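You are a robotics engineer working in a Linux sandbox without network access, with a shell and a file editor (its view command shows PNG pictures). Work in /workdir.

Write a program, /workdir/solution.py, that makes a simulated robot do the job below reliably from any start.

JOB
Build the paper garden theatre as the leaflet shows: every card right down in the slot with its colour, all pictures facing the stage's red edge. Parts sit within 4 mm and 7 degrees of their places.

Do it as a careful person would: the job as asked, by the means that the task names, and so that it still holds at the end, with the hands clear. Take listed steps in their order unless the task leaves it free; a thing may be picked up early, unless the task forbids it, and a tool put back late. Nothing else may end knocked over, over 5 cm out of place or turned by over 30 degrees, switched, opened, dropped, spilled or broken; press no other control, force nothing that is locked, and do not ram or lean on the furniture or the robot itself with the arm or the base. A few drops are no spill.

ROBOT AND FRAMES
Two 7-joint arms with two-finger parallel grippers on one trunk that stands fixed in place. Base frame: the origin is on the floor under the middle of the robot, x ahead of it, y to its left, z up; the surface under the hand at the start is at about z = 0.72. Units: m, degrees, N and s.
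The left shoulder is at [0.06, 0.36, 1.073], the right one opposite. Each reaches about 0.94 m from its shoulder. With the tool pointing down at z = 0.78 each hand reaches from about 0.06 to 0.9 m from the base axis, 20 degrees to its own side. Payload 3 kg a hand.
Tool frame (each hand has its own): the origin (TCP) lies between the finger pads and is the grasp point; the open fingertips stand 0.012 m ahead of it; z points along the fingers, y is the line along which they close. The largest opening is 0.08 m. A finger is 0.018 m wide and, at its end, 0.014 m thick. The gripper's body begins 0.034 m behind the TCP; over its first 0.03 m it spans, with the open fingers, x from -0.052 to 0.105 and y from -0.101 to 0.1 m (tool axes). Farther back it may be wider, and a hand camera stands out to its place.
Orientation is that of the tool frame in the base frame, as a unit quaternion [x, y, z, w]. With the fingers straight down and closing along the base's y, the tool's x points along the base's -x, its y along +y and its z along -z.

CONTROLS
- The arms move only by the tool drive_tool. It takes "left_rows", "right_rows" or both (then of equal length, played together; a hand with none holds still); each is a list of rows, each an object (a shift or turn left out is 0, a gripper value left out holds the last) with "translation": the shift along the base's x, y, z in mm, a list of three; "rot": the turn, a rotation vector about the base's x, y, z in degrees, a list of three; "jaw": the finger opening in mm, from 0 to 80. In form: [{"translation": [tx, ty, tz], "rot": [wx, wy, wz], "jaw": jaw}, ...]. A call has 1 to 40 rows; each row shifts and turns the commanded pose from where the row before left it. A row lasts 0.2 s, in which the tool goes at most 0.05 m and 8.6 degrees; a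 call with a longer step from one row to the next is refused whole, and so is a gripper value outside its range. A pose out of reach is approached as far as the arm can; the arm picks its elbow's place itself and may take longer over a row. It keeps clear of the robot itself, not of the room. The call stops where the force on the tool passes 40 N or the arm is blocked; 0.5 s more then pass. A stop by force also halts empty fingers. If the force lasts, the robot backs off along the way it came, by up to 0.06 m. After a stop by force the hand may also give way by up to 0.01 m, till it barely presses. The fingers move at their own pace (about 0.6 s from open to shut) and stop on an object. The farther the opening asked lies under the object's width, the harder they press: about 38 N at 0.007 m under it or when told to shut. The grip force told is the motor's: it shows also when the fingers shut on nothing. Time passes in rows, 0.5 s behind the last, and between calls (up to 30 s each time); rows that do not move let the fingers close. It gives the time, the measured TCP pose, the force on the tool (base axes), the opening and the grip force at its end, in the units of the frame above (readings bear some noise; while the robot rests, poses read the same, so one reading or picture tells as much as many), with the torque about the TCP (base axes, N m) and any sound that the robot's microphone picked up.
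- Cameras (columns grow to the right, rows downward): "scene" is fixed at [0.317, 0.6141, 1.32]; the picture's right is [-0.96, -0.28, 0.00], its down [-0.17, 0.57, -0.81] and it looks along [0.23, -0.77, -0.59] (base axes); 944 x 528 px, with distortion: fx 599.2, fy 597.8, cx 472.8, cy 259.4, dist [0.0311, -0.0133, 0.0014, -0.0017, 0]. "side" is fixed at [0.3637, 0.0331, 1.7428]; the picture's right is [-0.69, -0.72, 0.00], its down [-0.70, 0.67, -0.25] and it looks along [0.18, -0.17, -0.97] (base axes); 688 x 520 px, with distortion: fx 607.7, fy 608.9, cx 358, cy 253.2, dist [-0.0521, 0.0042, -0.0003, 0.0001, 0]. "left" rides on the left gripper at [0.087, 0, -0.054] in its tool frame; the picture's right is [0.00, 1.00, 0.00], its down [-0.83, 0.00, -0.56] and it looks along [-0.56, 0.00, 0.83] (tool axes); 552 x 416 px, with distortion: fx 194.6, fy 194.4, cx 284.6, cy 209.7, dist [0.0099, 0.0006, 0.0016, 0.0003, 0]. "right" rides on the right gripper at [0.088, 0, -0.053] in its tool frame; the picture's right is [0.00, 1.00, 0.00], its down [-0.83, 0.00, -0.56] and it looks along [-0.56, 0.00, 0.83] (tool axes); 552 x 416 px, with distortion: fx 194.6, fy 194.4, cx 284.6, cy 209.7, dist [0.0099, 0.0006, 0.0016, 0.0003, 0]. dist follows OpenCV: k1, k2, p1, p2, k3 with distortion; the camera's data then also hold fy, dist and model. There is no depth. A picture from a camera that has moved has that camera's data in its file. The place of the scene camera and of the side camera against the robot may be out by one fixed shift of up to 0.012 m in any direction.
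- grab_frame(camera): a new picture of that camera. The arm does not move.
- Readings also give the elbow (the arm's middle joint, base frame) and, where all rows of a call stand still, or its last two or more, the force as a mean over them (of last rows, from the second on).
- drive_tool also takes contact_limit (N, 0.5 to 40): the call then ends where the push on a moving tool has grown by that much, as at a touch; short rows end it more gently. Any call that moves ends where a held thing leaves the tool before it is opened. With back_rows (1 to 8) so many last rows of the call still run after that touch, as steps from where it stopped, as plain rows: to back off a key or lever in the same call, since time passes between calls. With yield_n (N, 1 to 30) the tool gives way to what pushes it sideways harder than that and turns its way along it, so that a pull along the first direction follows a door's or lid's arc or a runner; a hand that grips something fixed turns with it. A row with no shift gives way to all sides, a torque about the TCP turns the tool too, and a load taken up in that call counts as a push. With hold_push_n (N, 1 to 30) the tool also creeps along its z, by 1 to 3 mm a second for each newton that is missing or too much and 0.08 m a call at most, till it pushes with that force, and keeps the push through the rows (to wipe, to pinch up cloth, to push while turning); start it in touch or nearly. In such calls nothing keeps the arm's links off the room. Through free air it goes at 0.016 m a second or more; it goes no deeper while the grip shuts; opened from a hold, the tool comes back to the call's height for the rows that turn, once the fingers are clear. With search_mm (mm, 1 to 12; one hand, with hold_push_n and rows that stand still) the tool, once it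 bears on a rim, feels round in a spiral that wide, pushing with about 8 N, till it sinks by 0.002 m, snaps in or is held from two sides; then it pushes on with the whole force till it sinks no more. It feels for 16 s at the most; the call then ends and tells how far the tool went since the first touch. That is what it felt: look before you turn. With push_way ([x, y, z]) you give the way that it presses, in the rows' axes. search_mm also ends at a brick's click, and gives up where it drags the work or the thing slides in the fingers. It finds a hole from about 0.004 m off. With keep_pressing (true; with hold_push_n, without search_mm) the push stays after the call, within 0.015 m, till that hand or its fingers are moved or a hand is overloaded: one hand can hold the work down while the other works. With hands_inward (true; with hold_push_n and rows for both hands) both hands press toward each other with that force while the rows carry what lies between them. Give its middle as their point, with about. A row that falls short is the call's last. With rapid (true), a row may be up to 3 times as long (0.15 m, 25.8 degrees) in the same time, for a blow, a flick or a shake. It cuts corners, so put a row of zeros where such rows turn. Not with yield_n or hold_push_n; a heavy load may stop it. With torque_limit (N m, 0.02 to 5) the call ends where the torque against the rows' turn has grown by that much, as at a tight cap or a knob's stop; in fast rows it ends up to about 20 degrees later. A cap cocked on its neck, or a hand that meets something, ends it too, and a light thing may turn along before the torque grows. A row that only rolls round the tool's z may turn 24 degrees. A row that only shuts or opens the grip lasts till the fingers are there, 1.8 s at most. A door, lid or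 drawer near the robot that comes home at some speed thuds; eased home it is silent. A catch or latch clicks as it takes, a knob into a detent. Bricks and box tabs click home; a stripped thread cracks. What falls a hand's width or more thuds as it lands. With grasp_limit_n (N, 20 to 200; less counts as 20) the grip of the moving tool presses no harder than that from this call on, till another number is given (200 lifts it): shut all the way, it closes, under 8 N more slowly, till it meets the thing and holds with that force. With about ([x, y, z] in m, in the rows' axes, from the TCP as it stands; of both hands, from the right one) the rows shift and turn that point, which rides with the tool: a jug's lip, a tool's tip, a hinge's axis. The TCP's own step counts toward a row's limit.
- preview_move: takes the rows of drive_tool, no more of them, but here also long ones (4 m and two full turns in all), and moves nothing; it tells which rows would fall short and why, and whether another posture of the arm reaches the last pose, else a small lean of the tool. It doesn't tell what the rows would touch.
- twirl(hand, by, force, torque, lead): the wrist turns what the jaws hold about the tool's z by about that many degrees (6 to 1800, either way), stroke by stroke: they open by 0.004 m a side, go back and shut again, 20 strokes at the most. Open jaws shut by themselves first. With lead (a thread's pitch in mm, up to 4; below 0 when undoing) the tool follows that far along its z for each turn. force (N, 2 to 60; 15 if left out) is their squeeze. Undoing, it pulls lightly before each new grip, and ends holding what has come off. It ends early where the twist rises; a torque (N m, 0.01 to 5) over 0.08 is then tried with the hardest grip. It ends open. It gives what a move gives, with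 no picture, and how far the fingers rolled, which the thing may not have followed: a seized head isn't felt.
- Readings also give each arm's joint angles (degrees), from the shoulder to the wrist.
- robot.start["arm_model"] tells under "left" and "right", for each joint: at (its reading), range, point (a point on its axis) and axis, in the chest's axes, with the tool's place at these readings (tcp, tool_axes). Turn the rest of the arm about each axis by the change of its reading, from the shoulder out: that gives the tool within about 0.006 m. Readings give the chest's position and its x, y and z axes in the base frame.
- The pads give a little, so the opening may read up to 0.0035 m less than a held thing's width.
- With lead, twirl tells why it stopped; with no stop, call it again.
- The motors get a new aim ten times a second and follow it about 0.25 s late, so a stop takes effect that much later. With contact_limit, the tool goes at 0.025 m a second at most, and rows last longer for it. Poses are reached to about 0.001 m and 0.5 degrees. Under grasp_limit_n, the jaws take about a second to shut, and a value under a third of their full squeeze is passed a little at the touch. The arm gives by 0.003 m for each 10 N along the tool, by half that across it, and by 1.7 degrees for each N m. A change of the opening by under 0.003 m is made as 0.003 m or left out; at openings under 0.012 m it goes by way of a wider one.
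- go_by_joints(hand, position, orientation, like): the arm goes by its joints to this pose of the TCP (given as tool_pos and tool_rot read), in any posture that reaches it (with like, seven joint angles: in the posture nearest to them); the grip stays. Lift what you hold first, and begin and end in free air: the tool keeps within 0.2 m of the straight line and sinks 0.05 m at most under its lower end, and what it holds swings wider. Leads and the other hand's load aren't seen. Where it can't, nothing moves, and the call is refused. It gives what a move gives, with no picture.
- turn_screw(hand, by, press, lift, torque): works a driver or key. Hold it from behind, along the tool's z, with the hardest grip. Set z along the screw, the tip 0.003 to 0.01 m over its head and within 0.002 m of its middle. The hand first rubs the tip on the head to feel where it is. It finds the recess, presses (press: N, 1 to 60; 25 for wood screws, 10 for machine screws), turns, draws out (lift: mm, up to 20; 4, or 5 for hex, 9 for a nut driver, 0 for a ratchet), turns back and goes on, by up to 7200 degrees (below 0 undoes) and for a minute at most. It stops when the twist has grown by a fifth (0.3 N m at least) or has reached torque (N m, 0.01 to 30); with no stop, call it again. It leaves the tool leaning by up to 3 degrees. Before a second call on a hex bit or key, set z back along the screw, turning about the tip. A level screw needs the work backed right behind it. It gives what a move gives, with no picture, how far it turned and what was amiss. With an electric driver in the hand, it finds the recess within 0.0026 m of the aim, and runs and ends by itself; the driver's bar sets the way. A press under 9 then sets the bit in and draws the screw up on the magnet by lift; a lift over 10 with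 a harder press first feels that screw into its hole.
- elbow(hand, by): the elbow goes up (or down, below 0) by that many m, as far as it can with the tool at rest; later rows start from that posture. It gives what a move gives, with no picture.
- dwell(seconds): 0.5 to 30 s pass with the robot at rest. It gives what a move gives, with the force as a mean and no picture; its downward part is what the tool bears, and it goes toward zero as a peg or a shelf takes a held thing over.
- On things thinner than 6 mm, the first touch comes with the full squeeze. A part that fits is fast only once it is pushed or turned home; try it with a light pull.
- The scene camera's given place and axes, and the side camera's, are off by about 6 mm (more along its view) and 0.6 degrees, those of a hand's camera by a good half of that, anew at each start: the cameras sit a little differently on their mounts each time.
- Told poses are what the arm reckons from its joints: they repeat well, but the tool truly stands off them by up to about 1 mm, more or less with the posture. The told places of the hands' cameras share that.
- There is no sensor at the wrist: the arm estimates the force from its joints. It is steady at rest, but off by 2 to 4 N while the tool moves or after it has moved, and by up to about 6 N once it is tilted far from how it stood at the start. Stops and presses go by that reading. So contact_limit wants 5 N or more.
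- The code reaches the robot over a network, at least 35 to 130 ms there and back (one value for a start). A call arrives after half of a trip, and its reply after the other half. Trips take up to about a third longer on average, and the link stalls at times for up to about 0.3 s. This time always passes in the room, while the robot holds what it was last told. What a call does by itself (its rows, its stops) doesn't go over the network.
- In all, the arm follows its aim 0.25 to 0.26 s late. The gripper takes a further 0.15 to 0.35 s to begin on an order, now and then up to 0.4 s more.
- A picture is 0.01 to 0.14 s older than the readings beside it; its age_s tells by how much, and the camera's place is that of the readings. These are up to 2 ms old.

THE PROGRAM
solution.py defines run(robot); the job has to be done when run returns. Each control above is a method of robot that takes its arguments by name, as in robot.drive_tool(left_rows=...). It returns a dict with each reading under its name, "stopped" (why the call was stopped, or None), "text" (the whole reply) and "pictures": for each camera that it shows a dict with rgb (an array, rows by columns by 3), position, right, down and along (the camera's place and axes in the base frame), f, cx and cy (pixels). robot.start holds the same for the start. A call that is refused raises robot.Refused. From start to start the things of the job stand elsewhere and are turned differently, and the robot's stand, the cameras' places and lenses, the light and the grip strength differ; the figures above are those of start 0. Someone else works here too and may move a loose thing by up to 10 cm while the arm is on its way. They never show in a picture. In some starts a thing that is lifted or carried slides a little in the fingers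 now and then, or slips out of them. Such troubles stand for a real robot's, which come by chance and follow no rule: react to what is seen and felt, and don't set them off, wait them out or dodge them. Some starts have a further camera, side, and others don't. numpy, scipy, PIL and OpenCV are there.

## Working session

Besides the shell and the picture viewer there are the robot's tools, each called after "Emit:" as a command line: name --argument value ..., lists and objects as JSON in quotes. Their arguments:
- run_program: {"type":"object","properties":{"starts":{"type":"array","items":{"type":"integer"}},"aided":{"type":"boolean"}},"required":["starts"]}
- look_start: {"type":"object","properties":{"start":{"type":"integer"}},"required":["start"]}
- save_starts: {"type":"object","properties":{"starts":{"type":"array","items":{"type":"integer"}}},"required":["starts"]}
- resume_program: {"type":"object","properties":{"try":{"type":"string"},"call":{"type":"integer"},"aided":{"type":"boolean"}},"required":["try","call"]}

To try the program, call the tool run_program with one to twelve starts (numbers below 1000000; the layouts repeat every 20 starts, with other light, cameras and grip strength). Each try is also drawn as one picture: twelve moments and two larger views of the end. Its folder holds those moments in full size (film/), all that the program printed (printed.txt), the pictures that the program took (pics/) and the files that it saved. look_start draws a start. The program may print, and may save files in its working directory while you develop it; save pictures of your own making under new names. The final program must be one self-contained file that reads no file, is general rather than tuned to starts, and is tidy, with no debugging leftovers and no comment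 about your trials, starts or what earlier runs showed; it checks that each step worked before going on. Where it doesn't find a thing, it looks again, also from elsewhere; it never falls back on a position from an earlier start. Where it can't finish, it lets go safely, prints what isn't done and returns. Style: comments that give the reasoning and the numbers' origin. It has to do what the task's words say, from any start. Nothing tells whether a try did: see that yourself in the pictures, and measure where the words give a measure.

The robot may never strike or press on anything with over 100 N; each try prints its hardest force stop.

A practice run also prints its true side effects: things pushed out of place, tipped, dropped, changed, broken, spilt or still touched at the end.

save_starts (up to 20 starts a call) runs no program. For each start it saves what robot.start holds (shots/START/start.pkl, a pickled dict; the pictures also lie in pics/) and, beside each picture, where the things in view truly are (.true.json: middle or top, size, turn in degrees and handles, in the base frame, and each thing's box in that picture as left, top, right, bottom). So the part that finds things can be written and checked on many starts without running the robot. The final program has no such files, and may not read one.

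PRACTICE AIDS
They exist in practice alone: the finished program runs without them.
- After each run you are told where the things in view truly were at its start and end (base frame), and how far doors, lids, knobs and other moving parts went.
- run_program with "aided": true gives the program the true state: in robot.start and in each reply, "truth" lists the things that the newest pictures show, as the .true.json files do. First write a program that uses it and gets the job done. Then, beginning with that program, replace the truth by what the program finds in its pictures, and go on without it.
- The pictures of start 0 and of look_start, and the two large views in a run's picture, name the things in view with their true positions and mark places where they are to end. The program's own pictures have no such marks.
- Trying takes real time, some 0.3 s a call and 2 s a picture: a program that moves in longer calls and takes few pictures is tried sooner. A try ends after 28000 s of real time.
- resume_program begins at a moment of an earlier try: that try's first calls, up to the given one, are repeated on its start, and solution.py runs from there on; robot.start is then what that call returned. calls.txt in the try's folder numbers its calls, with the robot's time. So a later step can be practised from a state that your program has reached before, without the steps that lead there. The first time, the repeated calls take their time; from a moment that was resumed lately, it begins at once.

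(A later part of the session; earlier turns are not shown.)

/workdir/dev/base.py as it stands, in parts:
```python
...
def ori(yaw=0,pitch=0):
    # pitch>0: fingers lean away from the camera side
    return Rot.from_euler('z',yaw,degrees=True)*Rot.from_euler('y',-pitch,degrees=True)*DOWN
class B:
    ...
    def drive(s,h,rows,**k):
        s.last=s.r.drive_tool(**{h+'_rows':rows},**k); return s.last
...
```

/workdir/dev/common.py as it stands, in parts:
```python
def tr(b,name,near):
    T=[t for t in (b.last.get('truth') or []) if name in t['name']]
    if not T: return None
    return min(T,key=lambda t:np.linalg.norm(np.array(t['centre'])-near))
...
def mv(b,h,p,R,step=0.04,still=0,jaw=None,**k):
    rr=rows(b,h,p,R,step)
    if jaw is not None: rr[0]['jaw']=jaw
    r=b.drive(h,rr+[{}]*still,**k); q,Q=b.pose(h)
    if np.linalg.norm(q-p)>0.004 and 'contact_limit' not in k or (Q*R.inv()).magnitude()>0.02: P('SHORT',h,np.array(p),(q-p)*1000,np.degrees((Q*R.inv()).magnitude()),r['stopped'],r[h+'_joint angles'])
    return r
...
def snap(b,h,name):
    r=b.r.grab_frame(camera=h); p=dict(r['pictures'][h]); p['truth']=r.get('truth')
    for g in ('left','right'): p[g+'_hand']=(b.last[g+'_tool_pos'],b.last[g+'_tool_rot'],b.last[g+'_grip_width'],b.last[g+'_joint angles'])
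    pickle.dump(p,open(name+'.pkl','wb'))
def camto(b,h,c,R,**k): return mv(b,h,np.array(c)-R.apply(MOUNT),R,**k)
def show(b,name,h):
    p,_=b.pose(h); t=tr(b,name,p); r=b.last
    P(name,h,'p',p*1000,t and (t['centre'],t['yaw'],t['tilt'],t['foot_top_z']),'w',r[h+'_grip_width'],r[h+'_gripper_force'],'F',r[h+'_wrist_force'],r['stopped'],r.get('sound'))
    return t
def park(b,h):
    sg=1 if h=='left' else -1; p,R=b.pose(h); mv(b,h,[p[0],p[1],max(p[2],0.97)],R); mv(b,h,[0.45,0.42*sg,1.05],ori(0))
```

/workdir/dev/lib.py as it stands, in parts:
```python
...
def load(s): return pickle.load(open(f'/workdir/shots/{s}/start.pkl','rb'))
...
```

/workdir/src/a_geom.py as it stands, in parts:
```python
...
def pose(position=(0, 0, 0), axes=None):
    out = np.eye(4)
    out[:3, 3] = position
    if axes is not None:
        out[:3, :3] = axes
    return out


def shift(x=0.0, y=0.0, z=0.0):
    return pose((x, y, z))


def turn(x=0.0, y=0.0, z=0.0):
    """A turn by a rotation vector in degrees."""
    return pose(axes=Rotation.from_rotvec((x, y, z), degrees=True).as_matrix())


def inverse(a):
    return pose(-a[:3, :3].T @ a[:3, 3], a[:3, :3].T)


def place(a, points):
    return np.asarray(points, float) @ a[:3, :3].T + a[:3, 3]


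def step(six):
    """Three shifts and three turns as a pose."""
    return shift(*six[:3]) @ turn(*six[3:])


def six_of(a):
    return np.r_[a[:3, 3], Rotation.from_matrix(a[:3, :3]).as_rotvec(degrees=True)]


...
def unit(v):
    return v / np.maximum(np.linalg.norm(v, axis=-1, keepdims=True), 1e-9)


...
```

```bash
cd /workdir; cat > dev/v0.py <<'EOF'
# first engine, stage only, used to calibrate and to measure the kit
import sys,pickle,time
exec(open('/workdir/src/a_geom.py').read())
np.set_printoptions(precision=2,suppress=True,linewidth=200)
def save(name,rgb): cv2.imwrite(f'/workdir/v/{name}.png',np.clip(rgb,0,255).astype(np.uint8)[...,::-1])
def L(run,s,n): return pickle.load(open(f'/workdir/runs/{run:03d}_start{s}/{n}.pkl','rb'))
OFF={0:(0,0),1:(150,100),13:(150,100),2:(100,-100),3:(150,-50),4:(50,50),10:(50,50),5:(50,0),19:(50,0),6:(50,-50),7:(-50,0),8:(-50,-50),16:(-50,-50),9:(50,-100),11:(0,100),12:(0,100),14:(-50,100),15:(0,-100),17:(0,50),18:(150,50)}
def true_stage(s): o=OFF[s%20]; return shift(610+o[0],-120+o[1],743)
ZOOM=2
class View:
    def __init__(self,pic,mount=np.eye(4)):
        self.told=pose(1000*np.array(pic['position']),Rotation.from_matrix(np.stack([pic['right'],pic['down'],pic['along']],1)).as_matrix())
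        self.pose=self.told@mount
        h,w=pic['rgb'].shape[:2]
        lens=np.array([[pic['f'],0,pic['cx']],[0,pic.get('fy',pic['f']),pic['cy']],[0,0,1]])
        self.f=ZOOM*pic['f']; self.c=ZOOM*np.array([pic['cx'],pic['cy']])
        ideal=np.array([[self.f,0,self.c[0]],[0,self.f,self.c[1]],[0,0,1]])
        maps=cv2.initUndistortRectifyMap(lens,np.array(pic.get('dist',np.zeros(5)),float),None,ideal,(ZOOM*w,ZOOM*h),cv2.CV_32FC1)
        self.rgb=cv2.remap(pic['rgb'],*maps,cv2.INTER_CUBIC,borderMode=cv2.BORDER_REPLICATE)
        r,g,b=cv2.split(np.log(cv2.GaussianBlur(self.rgb.astype(np.float32),(0,0),1.0)+12))
        ch=cv2.merge([(r+g+b)/3,1.5*(r-g),1.5*((r+g)/2-b)])
        gx,gy=(cv2.Sobel(ch,-1,*o,scale=ZOOM/8) for o in ((1,0),(0,1)))
        self.tensor=cv2.merge([(gx*gx).sum(-1),(gx*gy).sum(-1),(gy*gy).sum(-1)])
    def pix(self,X):
        c=place(inverse(self.pose),X); return c[...,:2]/c[...,2:]*self.f+self.c
    def flat(self,T,w,h,res):
        a=(np.arange(int(w/res))+.5)*res-w/2; b=h/2-(np.arange(int(h/res))+.5)*res
        X=np.stack(np.broadcast_arrays(a[None],b[:,None],0.),-1)
        return cv2.remap(self.rgb,self.pix(place(T,X)).astype(np.float32),None,cv2.INTER_CUBIC)
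def circle(x,y,r,n=24): a=np.linspace(0,2*np.pi,n,endpoint=False); return np.c_[x+r*np.cos(a),y+r*np.sin(a)]
def rect(x0,x1,y0,y1): return np.array([(x0,y0),(x1,y0),(x1,y1),(x0,y1)],float)
def walk(poly,sp):
    P=[];T=[]
    for a,b in zip(poly,np.roll(poly,-1,0)):
        n=max(1,int(round(np.linalg.norm(b-a)/sp))); t=(np.arange(n)+.5)/n
        P.append(a+t[:,None]*(b-a)); T.append(np.tile(unit(b-a),(n,1)))
    return np.vstack(P),np.vstack(T)
SHORT=[(45,16),(45,-17),(15,27),(15,-26),(-15,36),(-15,-36),(-45,0),(-45,-41),(-78,45),(-78,-50)]
CUR=[circle(x,y,5.3,16) for y in (71,-71) for x in (60,30,0,-30,-60)]+[circle(x-8,y,4.2,16) for x,y in SHORT]+[rect(-95,75,-80,80)]
EP,ET=(np.c_[np.vstack(a),np.zeros(sum(map(len,a)))] for a in zip(*[walk(c,4) for c in CUR]))
EID=np.concatenate([[i]*len(walk(c,4)[0]) for i,c in enumerate(CUR)])
def measure(view,T,P,Tn,reach):
    A=inverse(view.pose)@T; c=place(A,P); t=Tn@A[:3,:3].T
    xy=c[:,:2]/c[:,2:]; d=unit(t[:,:2]-xy*t[:,2:]); n=np.c_[d[:,1],-d[:,0]]
    uv=xy*view.f+view.c; s=np.linspace(-reach,reach,17)
    J=cv2.remap(view.tensor,(uv[:,None]+n[:,None]*s[:,None]).astype(np.float32),None,cv2.INTER_LINEAR)
    e=J[...,0]*n[:,:1]**2+2*J[...,1]*n[:,:1]*n[:,1:]+J[...,2]*n[:,1:]**2
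    e=np.maximum(2*e-J[...,0]-J[...,2],0)
    g=e**1.5*np.exp(-(s/reach*1.3)**2)+1e-12
    off=(g*s).sum(1)/g.sum(1); w=e.max(1)/(e.max(1)+0.03**2)
    grad=np.c_[n,-(n*xy).sum(1)]*view.f/c[:,2:]@A[:3,:3]
    ok=(c[:,2]>20)&(uv[:,0]>8)&(uv[:,1]>8)&(uv[:,0]<1096)&(uv[:,1]<720)
    return off,w*ok,np.c_[grad,np.radians(np.cross(P,grad))]
def fit(views,T,sig,reaches,P=EP,Tn=ET):
    T0=T; prior=np.diag(1/np.array(sig,float)**2)
    for reach in reaches:
        off,w,J=(np.concatenate(a) for a in zip(*[measure(v,T,P,Tn,reach) for v in views]))
        d=np.zeros(6); cur=six_of(inverse(T0)@T)
        for k in range(5):
            W=w/(1+((off-J@d)/(0.2*reach*(2 if k==0 else 1)))**2)/1.0
            H=J.T@(J*W[:,None])+prior; d=np.linalg.solve(H,J.T@(W*off)-prior@cur)
        T=T@step(d)
    return T,np.linalg.inv(H),np.median(np.abs(off[w>.5]))
def calibrate(views,S0,jit=(.3,.3,.3,.05,.05,.05)):
    M=np.eye(4); S=S0; x=np.zeros(12)
    for rnd,reaches in enumerate([(20,16,12,10,8,6,5,4,4,3,3),(6,5,4,3,3,3)]):
        obs=[]
        for v in views:
            v.pose=v.told@M
            T,C,e=fit([v],S,[8,8,8,1,1,1],reaches)
            B=inverse(v.told)@S; Ad=np.zeros((6,6)); R=B[:3,:3].T
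            tcp=B[:3,:3].T@(np.array([0,43,93.])-B[:3,3])
            Ad=np.eye(6); Ad[:3,3:]=np.radians(np.cross(np.eye(3),tcp))
            obs.append((inverse(v.pose)@T,np.linalg.cholesky(np.linalg.inv(C+Ad@np.diag(np.square(jit))@Ad.T)).T,e))
        def res(x):
            m=step(x[:6]); s=S0@step(x[6:])
            return np.r_[np.ravel([W@six_of(inverse(s)@v.told@m@seen) for v,(seen,W,e) in zip(views,obs)]),x[:6]/[4,4,4,.5,.5,.5],x[6:]/[50,50,3,.15,.15,50]]
        sol=least_squares(res,x,loss='soft_l1'); x=sol.x; M=step(x[:6]); S=S0@step(x[6:])
    for v in views: v.pose=v.told@M
    return M,S,np.array([six_of(inverse(S)@v.pose@seen) for v,(seen,W,e) in zip(views,obs)]),[o[2] for o in obs]
if __name__=='__main__':
    out={}
    for s in (3,8,29,41,54):
        for h in ('right','left'):
            V=[View(L(7,s,f'cal_{h}{i}')) for i in range(8)]
            M,S,r,e=calibrate(V,true_stage(s)); out[s,h]=M
            print(s,h,'mount',six_of(M),'stage',six_of(inverse(true_stage(s))@S),'rms',r.std(0),np.round(np.max(e),2))
            v=View(L(7,s,f'cal_{h}8'),M); hp=L(7,s,f'cal_{h}8')[h+'_hand']; Tt=pose(1000*np.array(hp[0]),Rotation.from_quat(hp[1]).as_matrix())
            out['im',s,h]=v.flat(Tt@shift(9,0,0)@turn(y=90)@turn(z=90),40,40,0.125)
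    pickle.dump(out,open('/workdir/dev/M7.pkl','wb'))
    I=[out['im',s,h].copy() for h in ('right','left') for s in (3,8,29,41,54)]
    for i in I: i[::6,159:161]=(255,255,0)
    save('a',np.vstack([np.hstack(I[:5]),np.hstack(I[5:])])*1.6)
EOF
python3 dev/v0.py
```

```text
3 right mount [ 1.18 -0.76 -1.49  0.44 -0.03 -0.19] stage [-2.05  1.04  0.59  0.04  0.    0.12] rms [0.17 0.15 0.36 0.08 0.09 0.02] 0.34
3 left mount [-1.46 -1.61 -7.52  0.12  0.22 -0.35] stage [-0.25  2.7   0.    0.15 -0.06  0.42] rms [0.45 0.91 0.81 0.16 0.21 0.12] 0.49
8 right mount [ 0.51  1.32 -3.31 -0.52  0.36  0.04] stage [-0.18  3.21 -0.22  0.12 -0.05  0.03] rms [0.17 0.27 0.26 0.04 0.08 0.03] 0.31
8 left mount [ 3.65  1.05  0.48 -0.2  -0.   -0.03] stage [ 0.56  0.38  0.43  0.07 -0.02 -0.03] rms [0.17 0.16 0.2  0.04 0.08 0.03] 0.3
29 right mount [ 4.8   2.54  2.35 -0.2  -0.15  0.21] stage [-1.41 -1.86  0.27  0.04  0.17 -0.03] rms [0.24 0.09 0.34 0.07 0.05 0.02] 0.24
29 left mount [-0.62 -1.66  0.15 -0.18 -0.36  0.18] stage [-1.35  0.8   0.92  0.15  0.08 -0.06] rms [0.25 0.25 0.32 0.07 0.09 0.05] 0.4
41 right mount [ 2.27 -0.48  1.63  0.18  0.17 -0.05] stage [ 0.12  1.34  0.57 -0.06 -0.05 -0.06] rms [0.23 0.22 0.31 0.04 0.07 0.02] 0.37
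41 left mount [ 2.11  4.63 -6.2  -0.02  0.29  0.05] stage [ 0.49  0.45  0.8  -0.06 -0.05 -0.1 ] rms [0.28 0.06 0.28 0.07 0.09 0.02] 0.39
54 right mount [-0.28 -0.55 -2.75 -0.15  0.11 -0.04] stage [-0.83  1.93  0.06 -0.06  0.09  0.07] rms [0.24 0.24 0.48 0.09 0.09 0.02] 0.32
54 left mount [ 4.1  -2.74  4.22 -0.03  0.01 -0.04] stage [ 0.06  0.18  0.77 -0.01  0.08 -0.05] rms [0.22 0.12 0.16 0.04 0.09 0.02] 0.29
```

View /workdir/v/a.png

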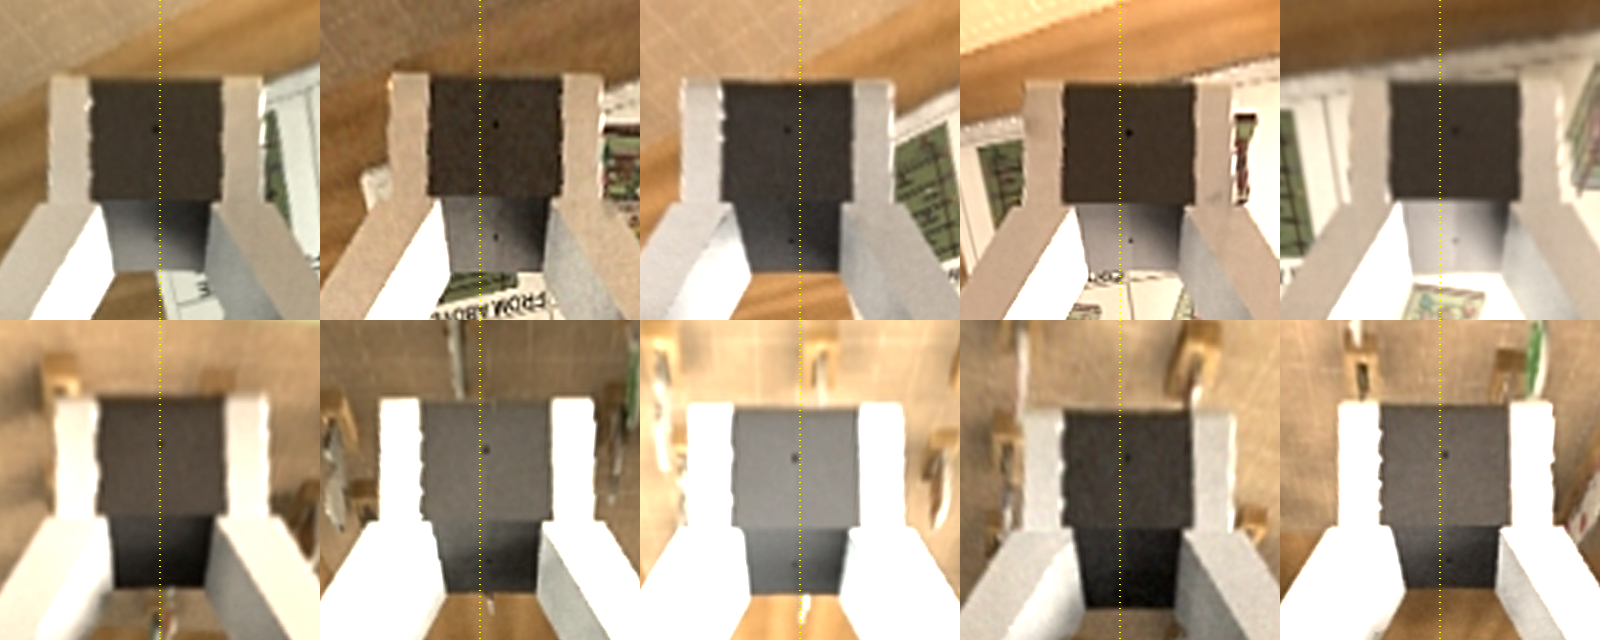

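```bash
cd /workdir; cat > dev/t1.py <<'EOF'
import sys; sys.path.insert(0,'dev')
from v0 import *
M7=pickle.load(open('dev/M7.pkl','rb'))
for s,h in ((8,'right'),(29,'right')):
    M=M7[s,h]; S=true_stage(s)
    print(s,h)
    for n in [f'cal_{h}{i}' for i in range(8)]+['own_bird','own_gate','own_tulip','own_can']:
        p=L(7,s,n); v=View(p,M); hp=p[h+'_hand']; Tt=pose(1000*np.array(hp[0]),Rotation.from_quat(hp[1]).as_matrix())
        T,C,e=fit([v],S,[8,8,8,1,1,1],(16,12,10,8,6,5,4,4,3,3))
        print(n,'stage',six_of(inverse(S)@T),'cam in tool',six_of(inverse(Tt)@v.told),'yaw',round(np.degrees(np.arctan2(-Tt[1,0],-Tt[0,0]))),'sd',np.sqrt(np.diag(C)))
EOF
python3 dev/t1.py
```

```text
8 right
cal_right0 stage [-0.1   3.42 -0.39  0.13 -0.02 -0.01] cam in tool [ 85.76   1.58 -52.86 -26.77 -26.85  87.07] yaw 21 sd [0.04 0.05 0.08 0.09 0.08 0.03]
cal_right1 stage [ 0.11  3.17 -0.16  0.17 -0.02  0.01] cam in tool [ 88.13   0.87 -53.14 -26.81 -26.73  87.08] yaw -69 sd [0.05 0.04 0.09 0.08 0.09 0.03]
cal_right2 stage [-0.12  3.49 -0.49  0.11 -0.03  0.02] cam in tool [ 85.74   1.49 -52.77 -26.81 -26.73  87.06] yaw 21 sd [0.04 0.05 0.08 0.09 0.08 0.03]
cal_right3 stage [-0.11  3.37 -0.25  0.17 -0.02  0.06] cam in tool [ 85.05  -1.   -52.81 -26.78 -26.83  87.06] yaw 111 sd [0.05 0.04 0.1  0.08 0.09 0.03]
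cal_right4 stage [-0.34  2.57  0.3   0.07 -0.05  0.03] cam in tool [ 85.95   1.17 -52.87 -26.8  -26.69  87.09] yaw 21 sd [0.11 0.06 0.09 0.06 0.05 0.05]
cal_right5 stage [-0.43  3.1  -0.3   0.08 -0.12  0.02] cam in tool [ 85.5    1.24 -53.37 -26.85 -26.78  87.07] yaw 21 sd [0.09 0.06 0.16 0.12 0.1  0.05]
cal_right6 stage [-0.16  3.05  0.18  0.04  0.12  0.09] cam in tool [ 84.75   0.37 -52.98 -26.87 -26.76  87.07] yaw 66 sd [0.08 0.07 0.2  0.13 0.14 0.05]
cal_right7 stage [-0.4   3.31 -0.29  0.12 -0.18  0.05] cam in tool [ 87.25   1.55 -53.07 -26.81 -26.68  87.04] yaw -24 sd [0.09 0.06 0.17 0.15 0.12 0.05]
own_bird stage [-0.7   2.44 -1.08  0.15  0.04 -0.03] cam in tool [ 85.23  -0.23 -52.92 -26.83 -26.82  87.04] yaw 90 sd [0.04 0.04 0.06 0.04 0.04 0.03]
own_gate stage [ 0.06  2.47 -1.02  0.19  0.21  0.04] cam in tool [ 84.85  -0.44 -53.06 -26.79 -26.81  87.07] yaw 90 sd [0.03 0.02 0.04 0.03 0.04 0.02]
own_tulip stage [ 0.27  2.1  -1.35  0.08  0.12 -0.05] cam in tool [ 84.88  -0.57 -52.96 -26.84 -26.79  87.01] yaw 90 sd [0.04 0.05 0.06 0.04 0.05 0.03]
own_can stage [ 0.1   1.56 -1.13  0.12  0.21  0.02] cam in tool [ 85.25  -0.33 -52.96 -26.85 -26.8   87.07] yaw 90 sd [0.05 0.06 0.06 0.03 0.04 0.03]
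29 right
cal_right0 stage [-1.04 -1.97 -0.01 -0.    0.22 -0.03] cam in tool [ 87.71  -1.12 -53.   -26.78 -26.56  87.06] yaw 13 sd [0.04 0.05 0.08 0.09 0.07 0.03]
cal_right1 stage [-1.33 -1.88  0.17  0.07  0.19 -0.01] cam in tool [ 85.86  -1.3  -52.92 -26.69 -26.79  86.95] yaw -77 sd [0.05 0.04 0.08 0.07 0.09 0.03]
cal_right2 stage [-1.05 -1.85  0.04  0.01  0.19 -0.03] cam in tool [ 87.84  -1.04 -52.76 -26.85 -26.57  87.03] yaw 13 sd [0.04 0.05 0.08 0.09 0.07 0.03]
cal_right3 stage [-1.52 -1.77  0.36  0.09  0.23 -0.  ] cam in tool [ 87.52   1.64 -52.86 -26.93 -26.81  87.02] yaw 103 sd [0.05 0.04 0.08 0.07 0.08 0.03]
cal_right4 stage [-1.46 -1.98 -0.15  0.03  0.17 -0.06] cam in tool [ 88.04  -0.91 -53.48 -26.81 -26.66  87.21] yaw 14 sd [0.1  0.05 0.08 0.06 0.05 0.05]
cal_right5 stage [-1.47 -1.92  0.63 -0.02  0.09 -0.07] cam in tool [ 87.56  -1.09 -52.27 -26.91 -26.62  87.  ] yaw 13 sd [0.08 0.06 0.14 0.11 0.09 0.05]
cal_right6 stage [-1.56 -1.8   0.84 -0.08  0.2  -0.05] cam in tool [ 88.36   0.13 -52.61 -26.99 -26.78  87.11] yaw 58 sd [0.08 0.06 0.19 0.13 0.13 0.05]
cal_right7 stage [-1.78 -1.71  0.61  0.15  0.11 -0.04] cam in tool [ 86.65  -1.48 -52.84 -26.71 -26.61  87.08] yaw -32 sd [0.08 0.06 0.16 0.14 0.12 0.05]
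own_bird stage [-0.98 -1.85  0.76  0.12  0.14 -0.04] cam in tool [ 87.9    0.9  -53.21 -27.02 -26.76  86.99] yaw 90 sd [0.04 0.03 0.05 0.03 0.04 0.03]
own_gate stage [-1.08 -1.84  0.45  0.13  0.31  0.02] cam in tool [ 88.2    1.1  -53.2  -26.96 -26.82  87.06] yaw 90 sd [0.03 0.02 0.03 0.03 0.04 0.02]
own_tulip stage [-1.2  -1.87  0.38  0.08  0.24 -0.06] cam in tool [ 87.8    1.15 -53.1  -26.92 -26.87  87.01] yaw 90 sd [0.04 0.04 0.05 0.04 0.05 0.03]
own_can stage [-1.27 -2.12  0.09  0.13  0.33 -0.01] cam in tool [ 88.03   1.03 -53.13 -27.01 -26.74  86.97] yaw 90 sd [0.06 0.06 0.06 0.03 0.04 0.04]
```

```bash
cd /workdir; python3 - <<'EOF'
s=open('dev/v0.py').read()
s=s.replace("""        self.pose=self.told@mount
""","""        hands=[1000*np.array(pic[g+'_hand'][0]) for g in ('left','right') if g+'_hand' in pic] or [1000*np.array(pic['tcp'])]
        tcp=min(hands,key=lambda t:abs(np.linalg.norm(place(inverse(self.told),t)-[0,41.3,92.6])))
        self.told=pose(tcp,self.told[:3,:3])@shift(0,-41.3,-92.6)
        self.pose=self.told@mount
""")
open('dev/v0.py','w').write(s)
EOF
python3 dev/v0.py; python3 dev/t1.py | grep -E "own|right$" | cut -c1-60
```

```text
3 right mount [ 1.37 -1.09 -1.58  0.43 -0.03 -0.18] stage [-0.44  1.04  0.96  0.04 -0.01  0.11] rms [0.31 0.14 0.28 0.07 0.09 0.02] 0.34
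3 left mount [-1.4  -1.67 -7.09  0.13  0.25 -0.41] stage [ 0.26  2.1   0.16  0.15 -0.06  0.49] rms [0.45 0.8  0.85 0.16 0.21 0.12] 0.49
8 right mount [ 0.43  0.97 -3.54 -0.52  0.35  0.06] stage [-0.46  1.38  0.2   0.12 -0.04  0.01] rms [0.19 0.21 0.17 0.04 0.08 0.03] 0.31
8 left mount [ 3.78  0.91  0.16 -0.2  -0.01 -0.02] stage [-0.17  0.12  0.56  0.07 -0.02 -0.05] rms [0.1  0.21 0.2  0.04 0.08 0.03] 0.3
29 right mount [ 4.97  2.17  2.19 -0.2  -0.16  0.22] stage [-0.27 -0.67  0.77  0.04  0.17 -0.04] rms [0.28 0.13 0.34 0.07 0.05 0.02] 0.24
29 left mount [-0.52 -2.07 -0.05 -0.19 -0.34  0.15] stage [-0.55  0.71  0.97  0.15  0.08 -0.02] rms [0.23 0.22 0.33 0.07 0.09 0.05] 0.4
41 right mount [ 2.23 -0.61  1.22  0.17  0.17 -0.04] stage [ 0.23  0.3   1.05 -0.06 -0.05 -0.06] rms [0.22 0.22 0.26 0.04 0.08 0.02] 0.37
41 left mount [ 2.09  4.38 -6.62 -0.03  0.3   0.04] stage [-0.    0.23  0.94 -0.06 -0.06 -0.09] rms [0.24 0.1  0.29 0.07 0.09 0.02] 0.39
54 right mount [-0.35 -1.07 -2.69 -0.15  0.13 -0.06] stage [-0.5   0.24  0.27 -0.06  0.09  0.1 ] rms [0.24 0.23 0.29 0.09 0.09 0.02] 0.32
54 left mount [ 4.1  -3.24  4.37 -0.03 -0.   -0.03] stage [-0.61 -0.3   0.34 -0.01  0.08 -0.07] rms [0.15 0.09 0.13 0.04 0.09 0.02] 0.29
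8 right
own_bird stage [-0.79  1.01 -0.72  0.15  0.04 -0.05] cam in 
own_gate stage [-0.3   0.67 -0.74  0.19  0.21  0.02] cam in 
own_tulip stage [-0.09  0.31 -1.02  0.08  0.12 -0.08] cam in
own_can stage [-0.07  0.12 -0.79  0.12  0.21 -0.  ] cam in t
29 right
own_bird stage [ 0.08 -0.67  0.65  0.12  0.13 -0.05] cam in 
own_gate stage [-0.01 -0.37  0.35  0.13  0.31  0.  ] cam in 
own_tulip stage [-0.1  -0.81  0.37  0.08  0.23 -0.07] cam in
own_can stage [-0.05 -0.82  0.09  0.13  0.33 -0.02] cam in t
```

View /workdir/v/a.png

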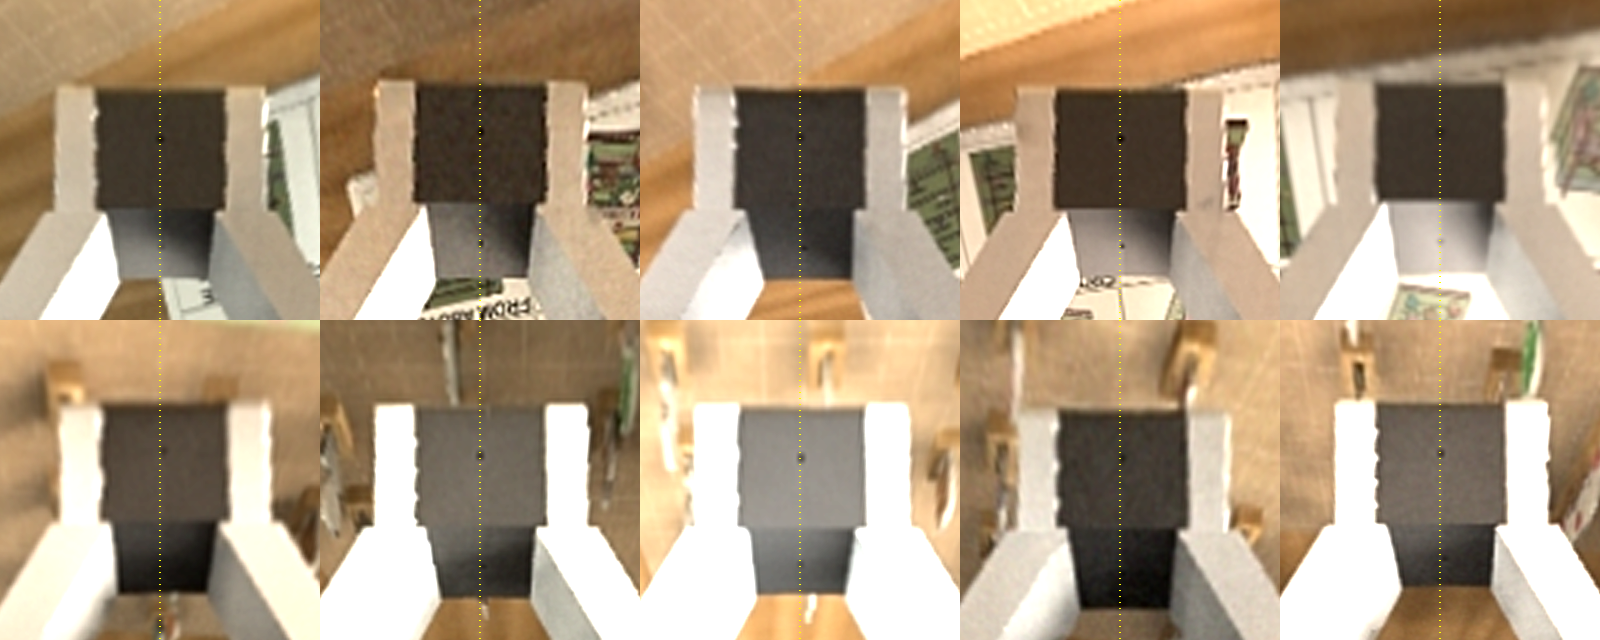

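```bash
cd /workdir; cat > dev/e6.py <<'EOF'
def run(robot):
    b=B(robot); np.set_printoptions(precision=2)
    o=np.array(tr(b,'rose',0)['centre'])-[0.465,-0.26,0.756]; o[2]=0; o=np.round(o/0.05)*0.05
    S=np.array([0.610,-0.12,0.0])+o
    park(b,'left'); h='right'; park(b,h)
    exec(open('/dev/null').read())
    sh=np.array([0.06,-0.36,0]); d=S-sh; d[2]=0; d/=np.linalg.norm(d); y0=np.degrees(np.arctan2(d[1],d[0])); c=S+[-0.01,0,0.87]
    mv(b,h,c+[0,0,0.1],ori(y0),jaw=80)
    for i,(dy,pi,off,dz) in enumerate(((-90,0,0,0),(0,0,0,0),(90,0,0,0),(0,30,-0.08,0.0),(0,-25,-0.07,0.02))):
        mv(b,h,c+d*off+[0,0,dz],ori(y0+dy,pi),still=2); snap(b,h,f'cal_{h}{i}')
    small=[('bird',(0.54,-0.328,0.781)),('tree',(0.615,-0.26,0.789)),('butterfly',(0.54,-0.396,0.787)),('lupin',(0.465,-0.464,0.789)),('tulip',(0.465,-0.328,0.787)),('daisy',(0.465,-0.396,0.788)),('rose',(0.465,-0.26,0.787)),('gate',(0.615,-0.328,0.772)),('can',(0.54,-0.464,0.767)),('toadstool',(0.54,-0.26,0.773)),('sign',(0.683,-0.41,0.767))]
    R=ori(90); Q=[]
    for k,(name,src) in enumerate(small):
        src=o+src; src[2]=max(src[2]-0.008,0.759); H=src[2]-0.726
        q=np.array([0.64-0.1*(k//4),-0.47-0.055*(k%4),0.7235+H*0.866]) if name!='sign' else np.array([0.45,-0.66,0.7535])
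        mv(b,h,src+[0,0,.09],R,jaw=16); mv(b,h,src,R); b.drive(h,[{'jaw':0}]); mv(b,h,src+[0,0,.09],R)
        R2=Rot.from_euler('y',28,degrees=True)*R
        mv(b,h,q+[0,0,.1],R); mv(b,h,q+[0,0,.06],R2); mv(b,h,q,R2); b.drive(h,[{'jaw':60},{},{}]); mv(b,h,q+[0,0,.1],R2); mv(b,h,q+[0,0,.1],R,jaw=80)
        t=show(b,name,h); c=np.array(t['centre']) if t else q
        camto(b,h,[c[0]-0.005,c[1],0.83 if t else 0.85],ori(0,-20),still=2); snap(b,h,'flat_'+name); show(b,name,h)
        p,_=b.pose(h); mv(b,h,[p[0],p[1],0.87],R)
EOF
sed -i '/dev\/null/d' dev/e6.py; cat dev/base.py dev/common.py dev/e6.py > solution.py
```

```text
(no output)
```

Emit:
run_program --starts '[12]' --aided true

```text
start 12: the program ran to its end; ended at 263 s after 158 calls; force stops 14, the hardest at 59 N; side effects: none; picture: runs/008_start12/film.png
truly, at the start (base frame, m): card rose middle [0.465, -0.16, 0.756], turned -90.0 degrees; card tulip middle [0.465, -0.228, 0.757], turned -90.0 degrees; card daisy middle [0.465, -0.296, 0.757], turned -90.0 degrees; card lupin middle [0.465, -0.364, 0.758], turned -90.0 degrees; card toadstool middle [0.54, -0.16, 0.75], turned -90.0 degrees; card bird middle [0.54, -0.228, 0.753], turned -90.0 degrees; card butterfly middle [0.54, -0.296, 0.756], turned -90.0 degrees; card watering can middle [0.54, -0.364, 0.747], turned -90.0 degrees; card clipped tree middle [0.615, -0.16, 0.758], turned -90.0 degrees; card gate middle [0.615, -0.228, 0.749], turned -90.0 degrees; card backdrop middle [0.692, 0.18, 0.782], turned -90.0 degrees; card arch middle [0.518, 0.18, 0.782], turned -90.0 degrees; card arch middle [0.634, 0.18, 0.782], turned -90.0 degrees; card arch middle [0.46, 0.18, 0.782], turned -90.0 degrees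; card arch middle [0.576, 0.18, 0.782], turned -90.0 degrees; card comb middle [0.58, 0.295, 0.742], turned 0.0 degrees
truly, at the end (base frame, m): card rose middle [0.541, -0.579, 0.721], turned -90.0 degrees; card tulip middle [0.537, -0.47, 0.721], turned -90.0 degrees; card daisy middle [0.543, -0.526, 0.721], turned -90.0 degrees; card lupin middle [0.665, -0.661, 0.721], turned -136.0 degrees; card toadstool middle [0.44, -0.525, 0.721], turned -92.0 degrees; card bird middle [0.641, -0.471, 0.721], turned -95.0 degrees; card butterfly middle [0.637, -0.581, 0.721], turned -90.0 degrees; card watering can middle [0.44, -0.47, 0.721], turned -91.0 degrees; card clipped tree middle [0.636, -0.525, 0.721], turned -90.0 degrees; card gate middle [0.537, -0.677, 0.721], turned -89.0 degrees; card backdrop middle [0.691, 0.18, 0.782], turned -90.0 degrees; card arch middle [0.517, 0.18, 0.782], turned -90.0 degrees; card arch middle [0.633, 0.18, 0.782], turned -90.0 degrees; card arch middle [0.459, 0.181, 0.782], turned -90.0 degrees; card arch middle [0.575, 0.18, 0.782], turned -90.0 degrees; card comb middle [0.58, 0.295, 0.742], turned 0.0 degrees
```

```bash
cd /workdir; grep SHORT runs/008_start12/log.txt | cut -c1-250 | head -5; cat > dev/t2.py <<'EOF'
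import sys; sys.path.insert(0,'dev')
from v0 import *
V=[View(L(8,12,f'cal_right{i}')) for i in range(5)]
M,S,r,e=calibrate(V,true_stage(12)); print(six_of(M),six_of(inverse(true_stage(12))@S))
I=[];out={}
for n in ['bird','tree','butterfly','lupin','tulip','daisy','rose','gate','can','toadstool','sign']:
    p=L(8,12,'flat_'+n); v=View(p,M); t=[t for t in p['truth'] if n in t['name']]
    if t: t=t[0]; print(n,t['size'],t['tilt'],t['yaw'],t['centre']); T=shift(t['centre'][0]*1000,t['centre'][1]*1000,723)@turn(z=t['yaw']); I.append(v.flat(T,44,70,.125)); out[n]=(v.rgb,v.pose,v.f,v.c,T)
    else: T=shift(450,-660,723)@turn(z=-90); save('b',v.flat(T,170,90,.125)); out[n]=(v.rgb,v.pose,v.f,v.c,T)
pickle.dump(out,open('dev/flat.pkl','wb'))
save('a',np.vstack([np.hstack(I[:5]),np.hstack(I[5:])]))
EOF
python3 dev/t2.py
```

```text
SHORT right [ 0.64 -0.64  0.83] [-0.7   3.3  21.37] 14.369281485091614 stopped in row 4 (right hand): the force on the tool passed its limit at 40 N (the readings are from after the stop); the commanded pose is now the measured one [-10.8, 39.0, -15.
SHORT right [ 0.64 -0.64  0.77] [ 1.1   3.3  41.07] 7.3145418889253015 stopped in row 3 (right hand): the force on the tool passed its limit at 40 N (the readings are from after the stop); the commanded pose is now the measured one [-11.0, 47.4, -15.
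SHORT right [ 0.64 -0.64  0.87] [3.   2.5  1.77] 1.4221856027873738 None [-13.7, 31.4, -12.1, 105.7, 7.6, 44.0, -120.5]
SHORT right [ 0.72 -0.66  0.75] [-5.93 14.   33.  ] 18.42001862447979 stopped in row 12 (right hand): the force on the tool passed its limit at 49 N (the readings are from after the stop); the commanded pose is now the measured one [-2.6, 62.4, -27.5
SHORT right [ 0.72 -0.65  0.87] [-2.8 14.2 -6.3] 2.3288067275572666 None [-14.7, 42.3, -9.5, 88.2, 7.1, 49.3, -114.5]
[-1.33 -2.05  3.16 -0.19 -0.06  0.19] [ 0.03  0.24  0.99 -0.08 -0.1   0.06]
bird [0.032, 0.003, 0.055] 90 -95.0 [0.641, -0.471, 0.721]
tree [0.028, 0.003, 0.063] 90 -90.0 [0.636, -0.525, 0.721]
butterfly [0.034, 0.003, 0.061] 90 -90.0 [0.637, -0.581, 0.721]
lupin [0.027, 0.003, 0.063] 90 -136.0 [0.665, -0.661, 0.721]
tulip [0.027, 0.003, 0.061] 90 -90.0 [0.537, -0.47, 0.721]
daisy [0.028, 0.003, 0.062] 90 -90.0 [0.543, -0.526, 0.721]
rose [0.027, 0.003, 0.061] 90 -90.0 [0.541, -0.579, 0.721]
gate [0.032, 0.003, 0.046] 90 -90.0 [0.558, -0.632, 0.721]
can [0.033, 0.003, 0.041] 90 -91.0 [0.44, -0.47, 0.721]
toadstool [0.032, 0.003, 0.047] 90 -92.0 [0.44, -0.525, 0.721]
```

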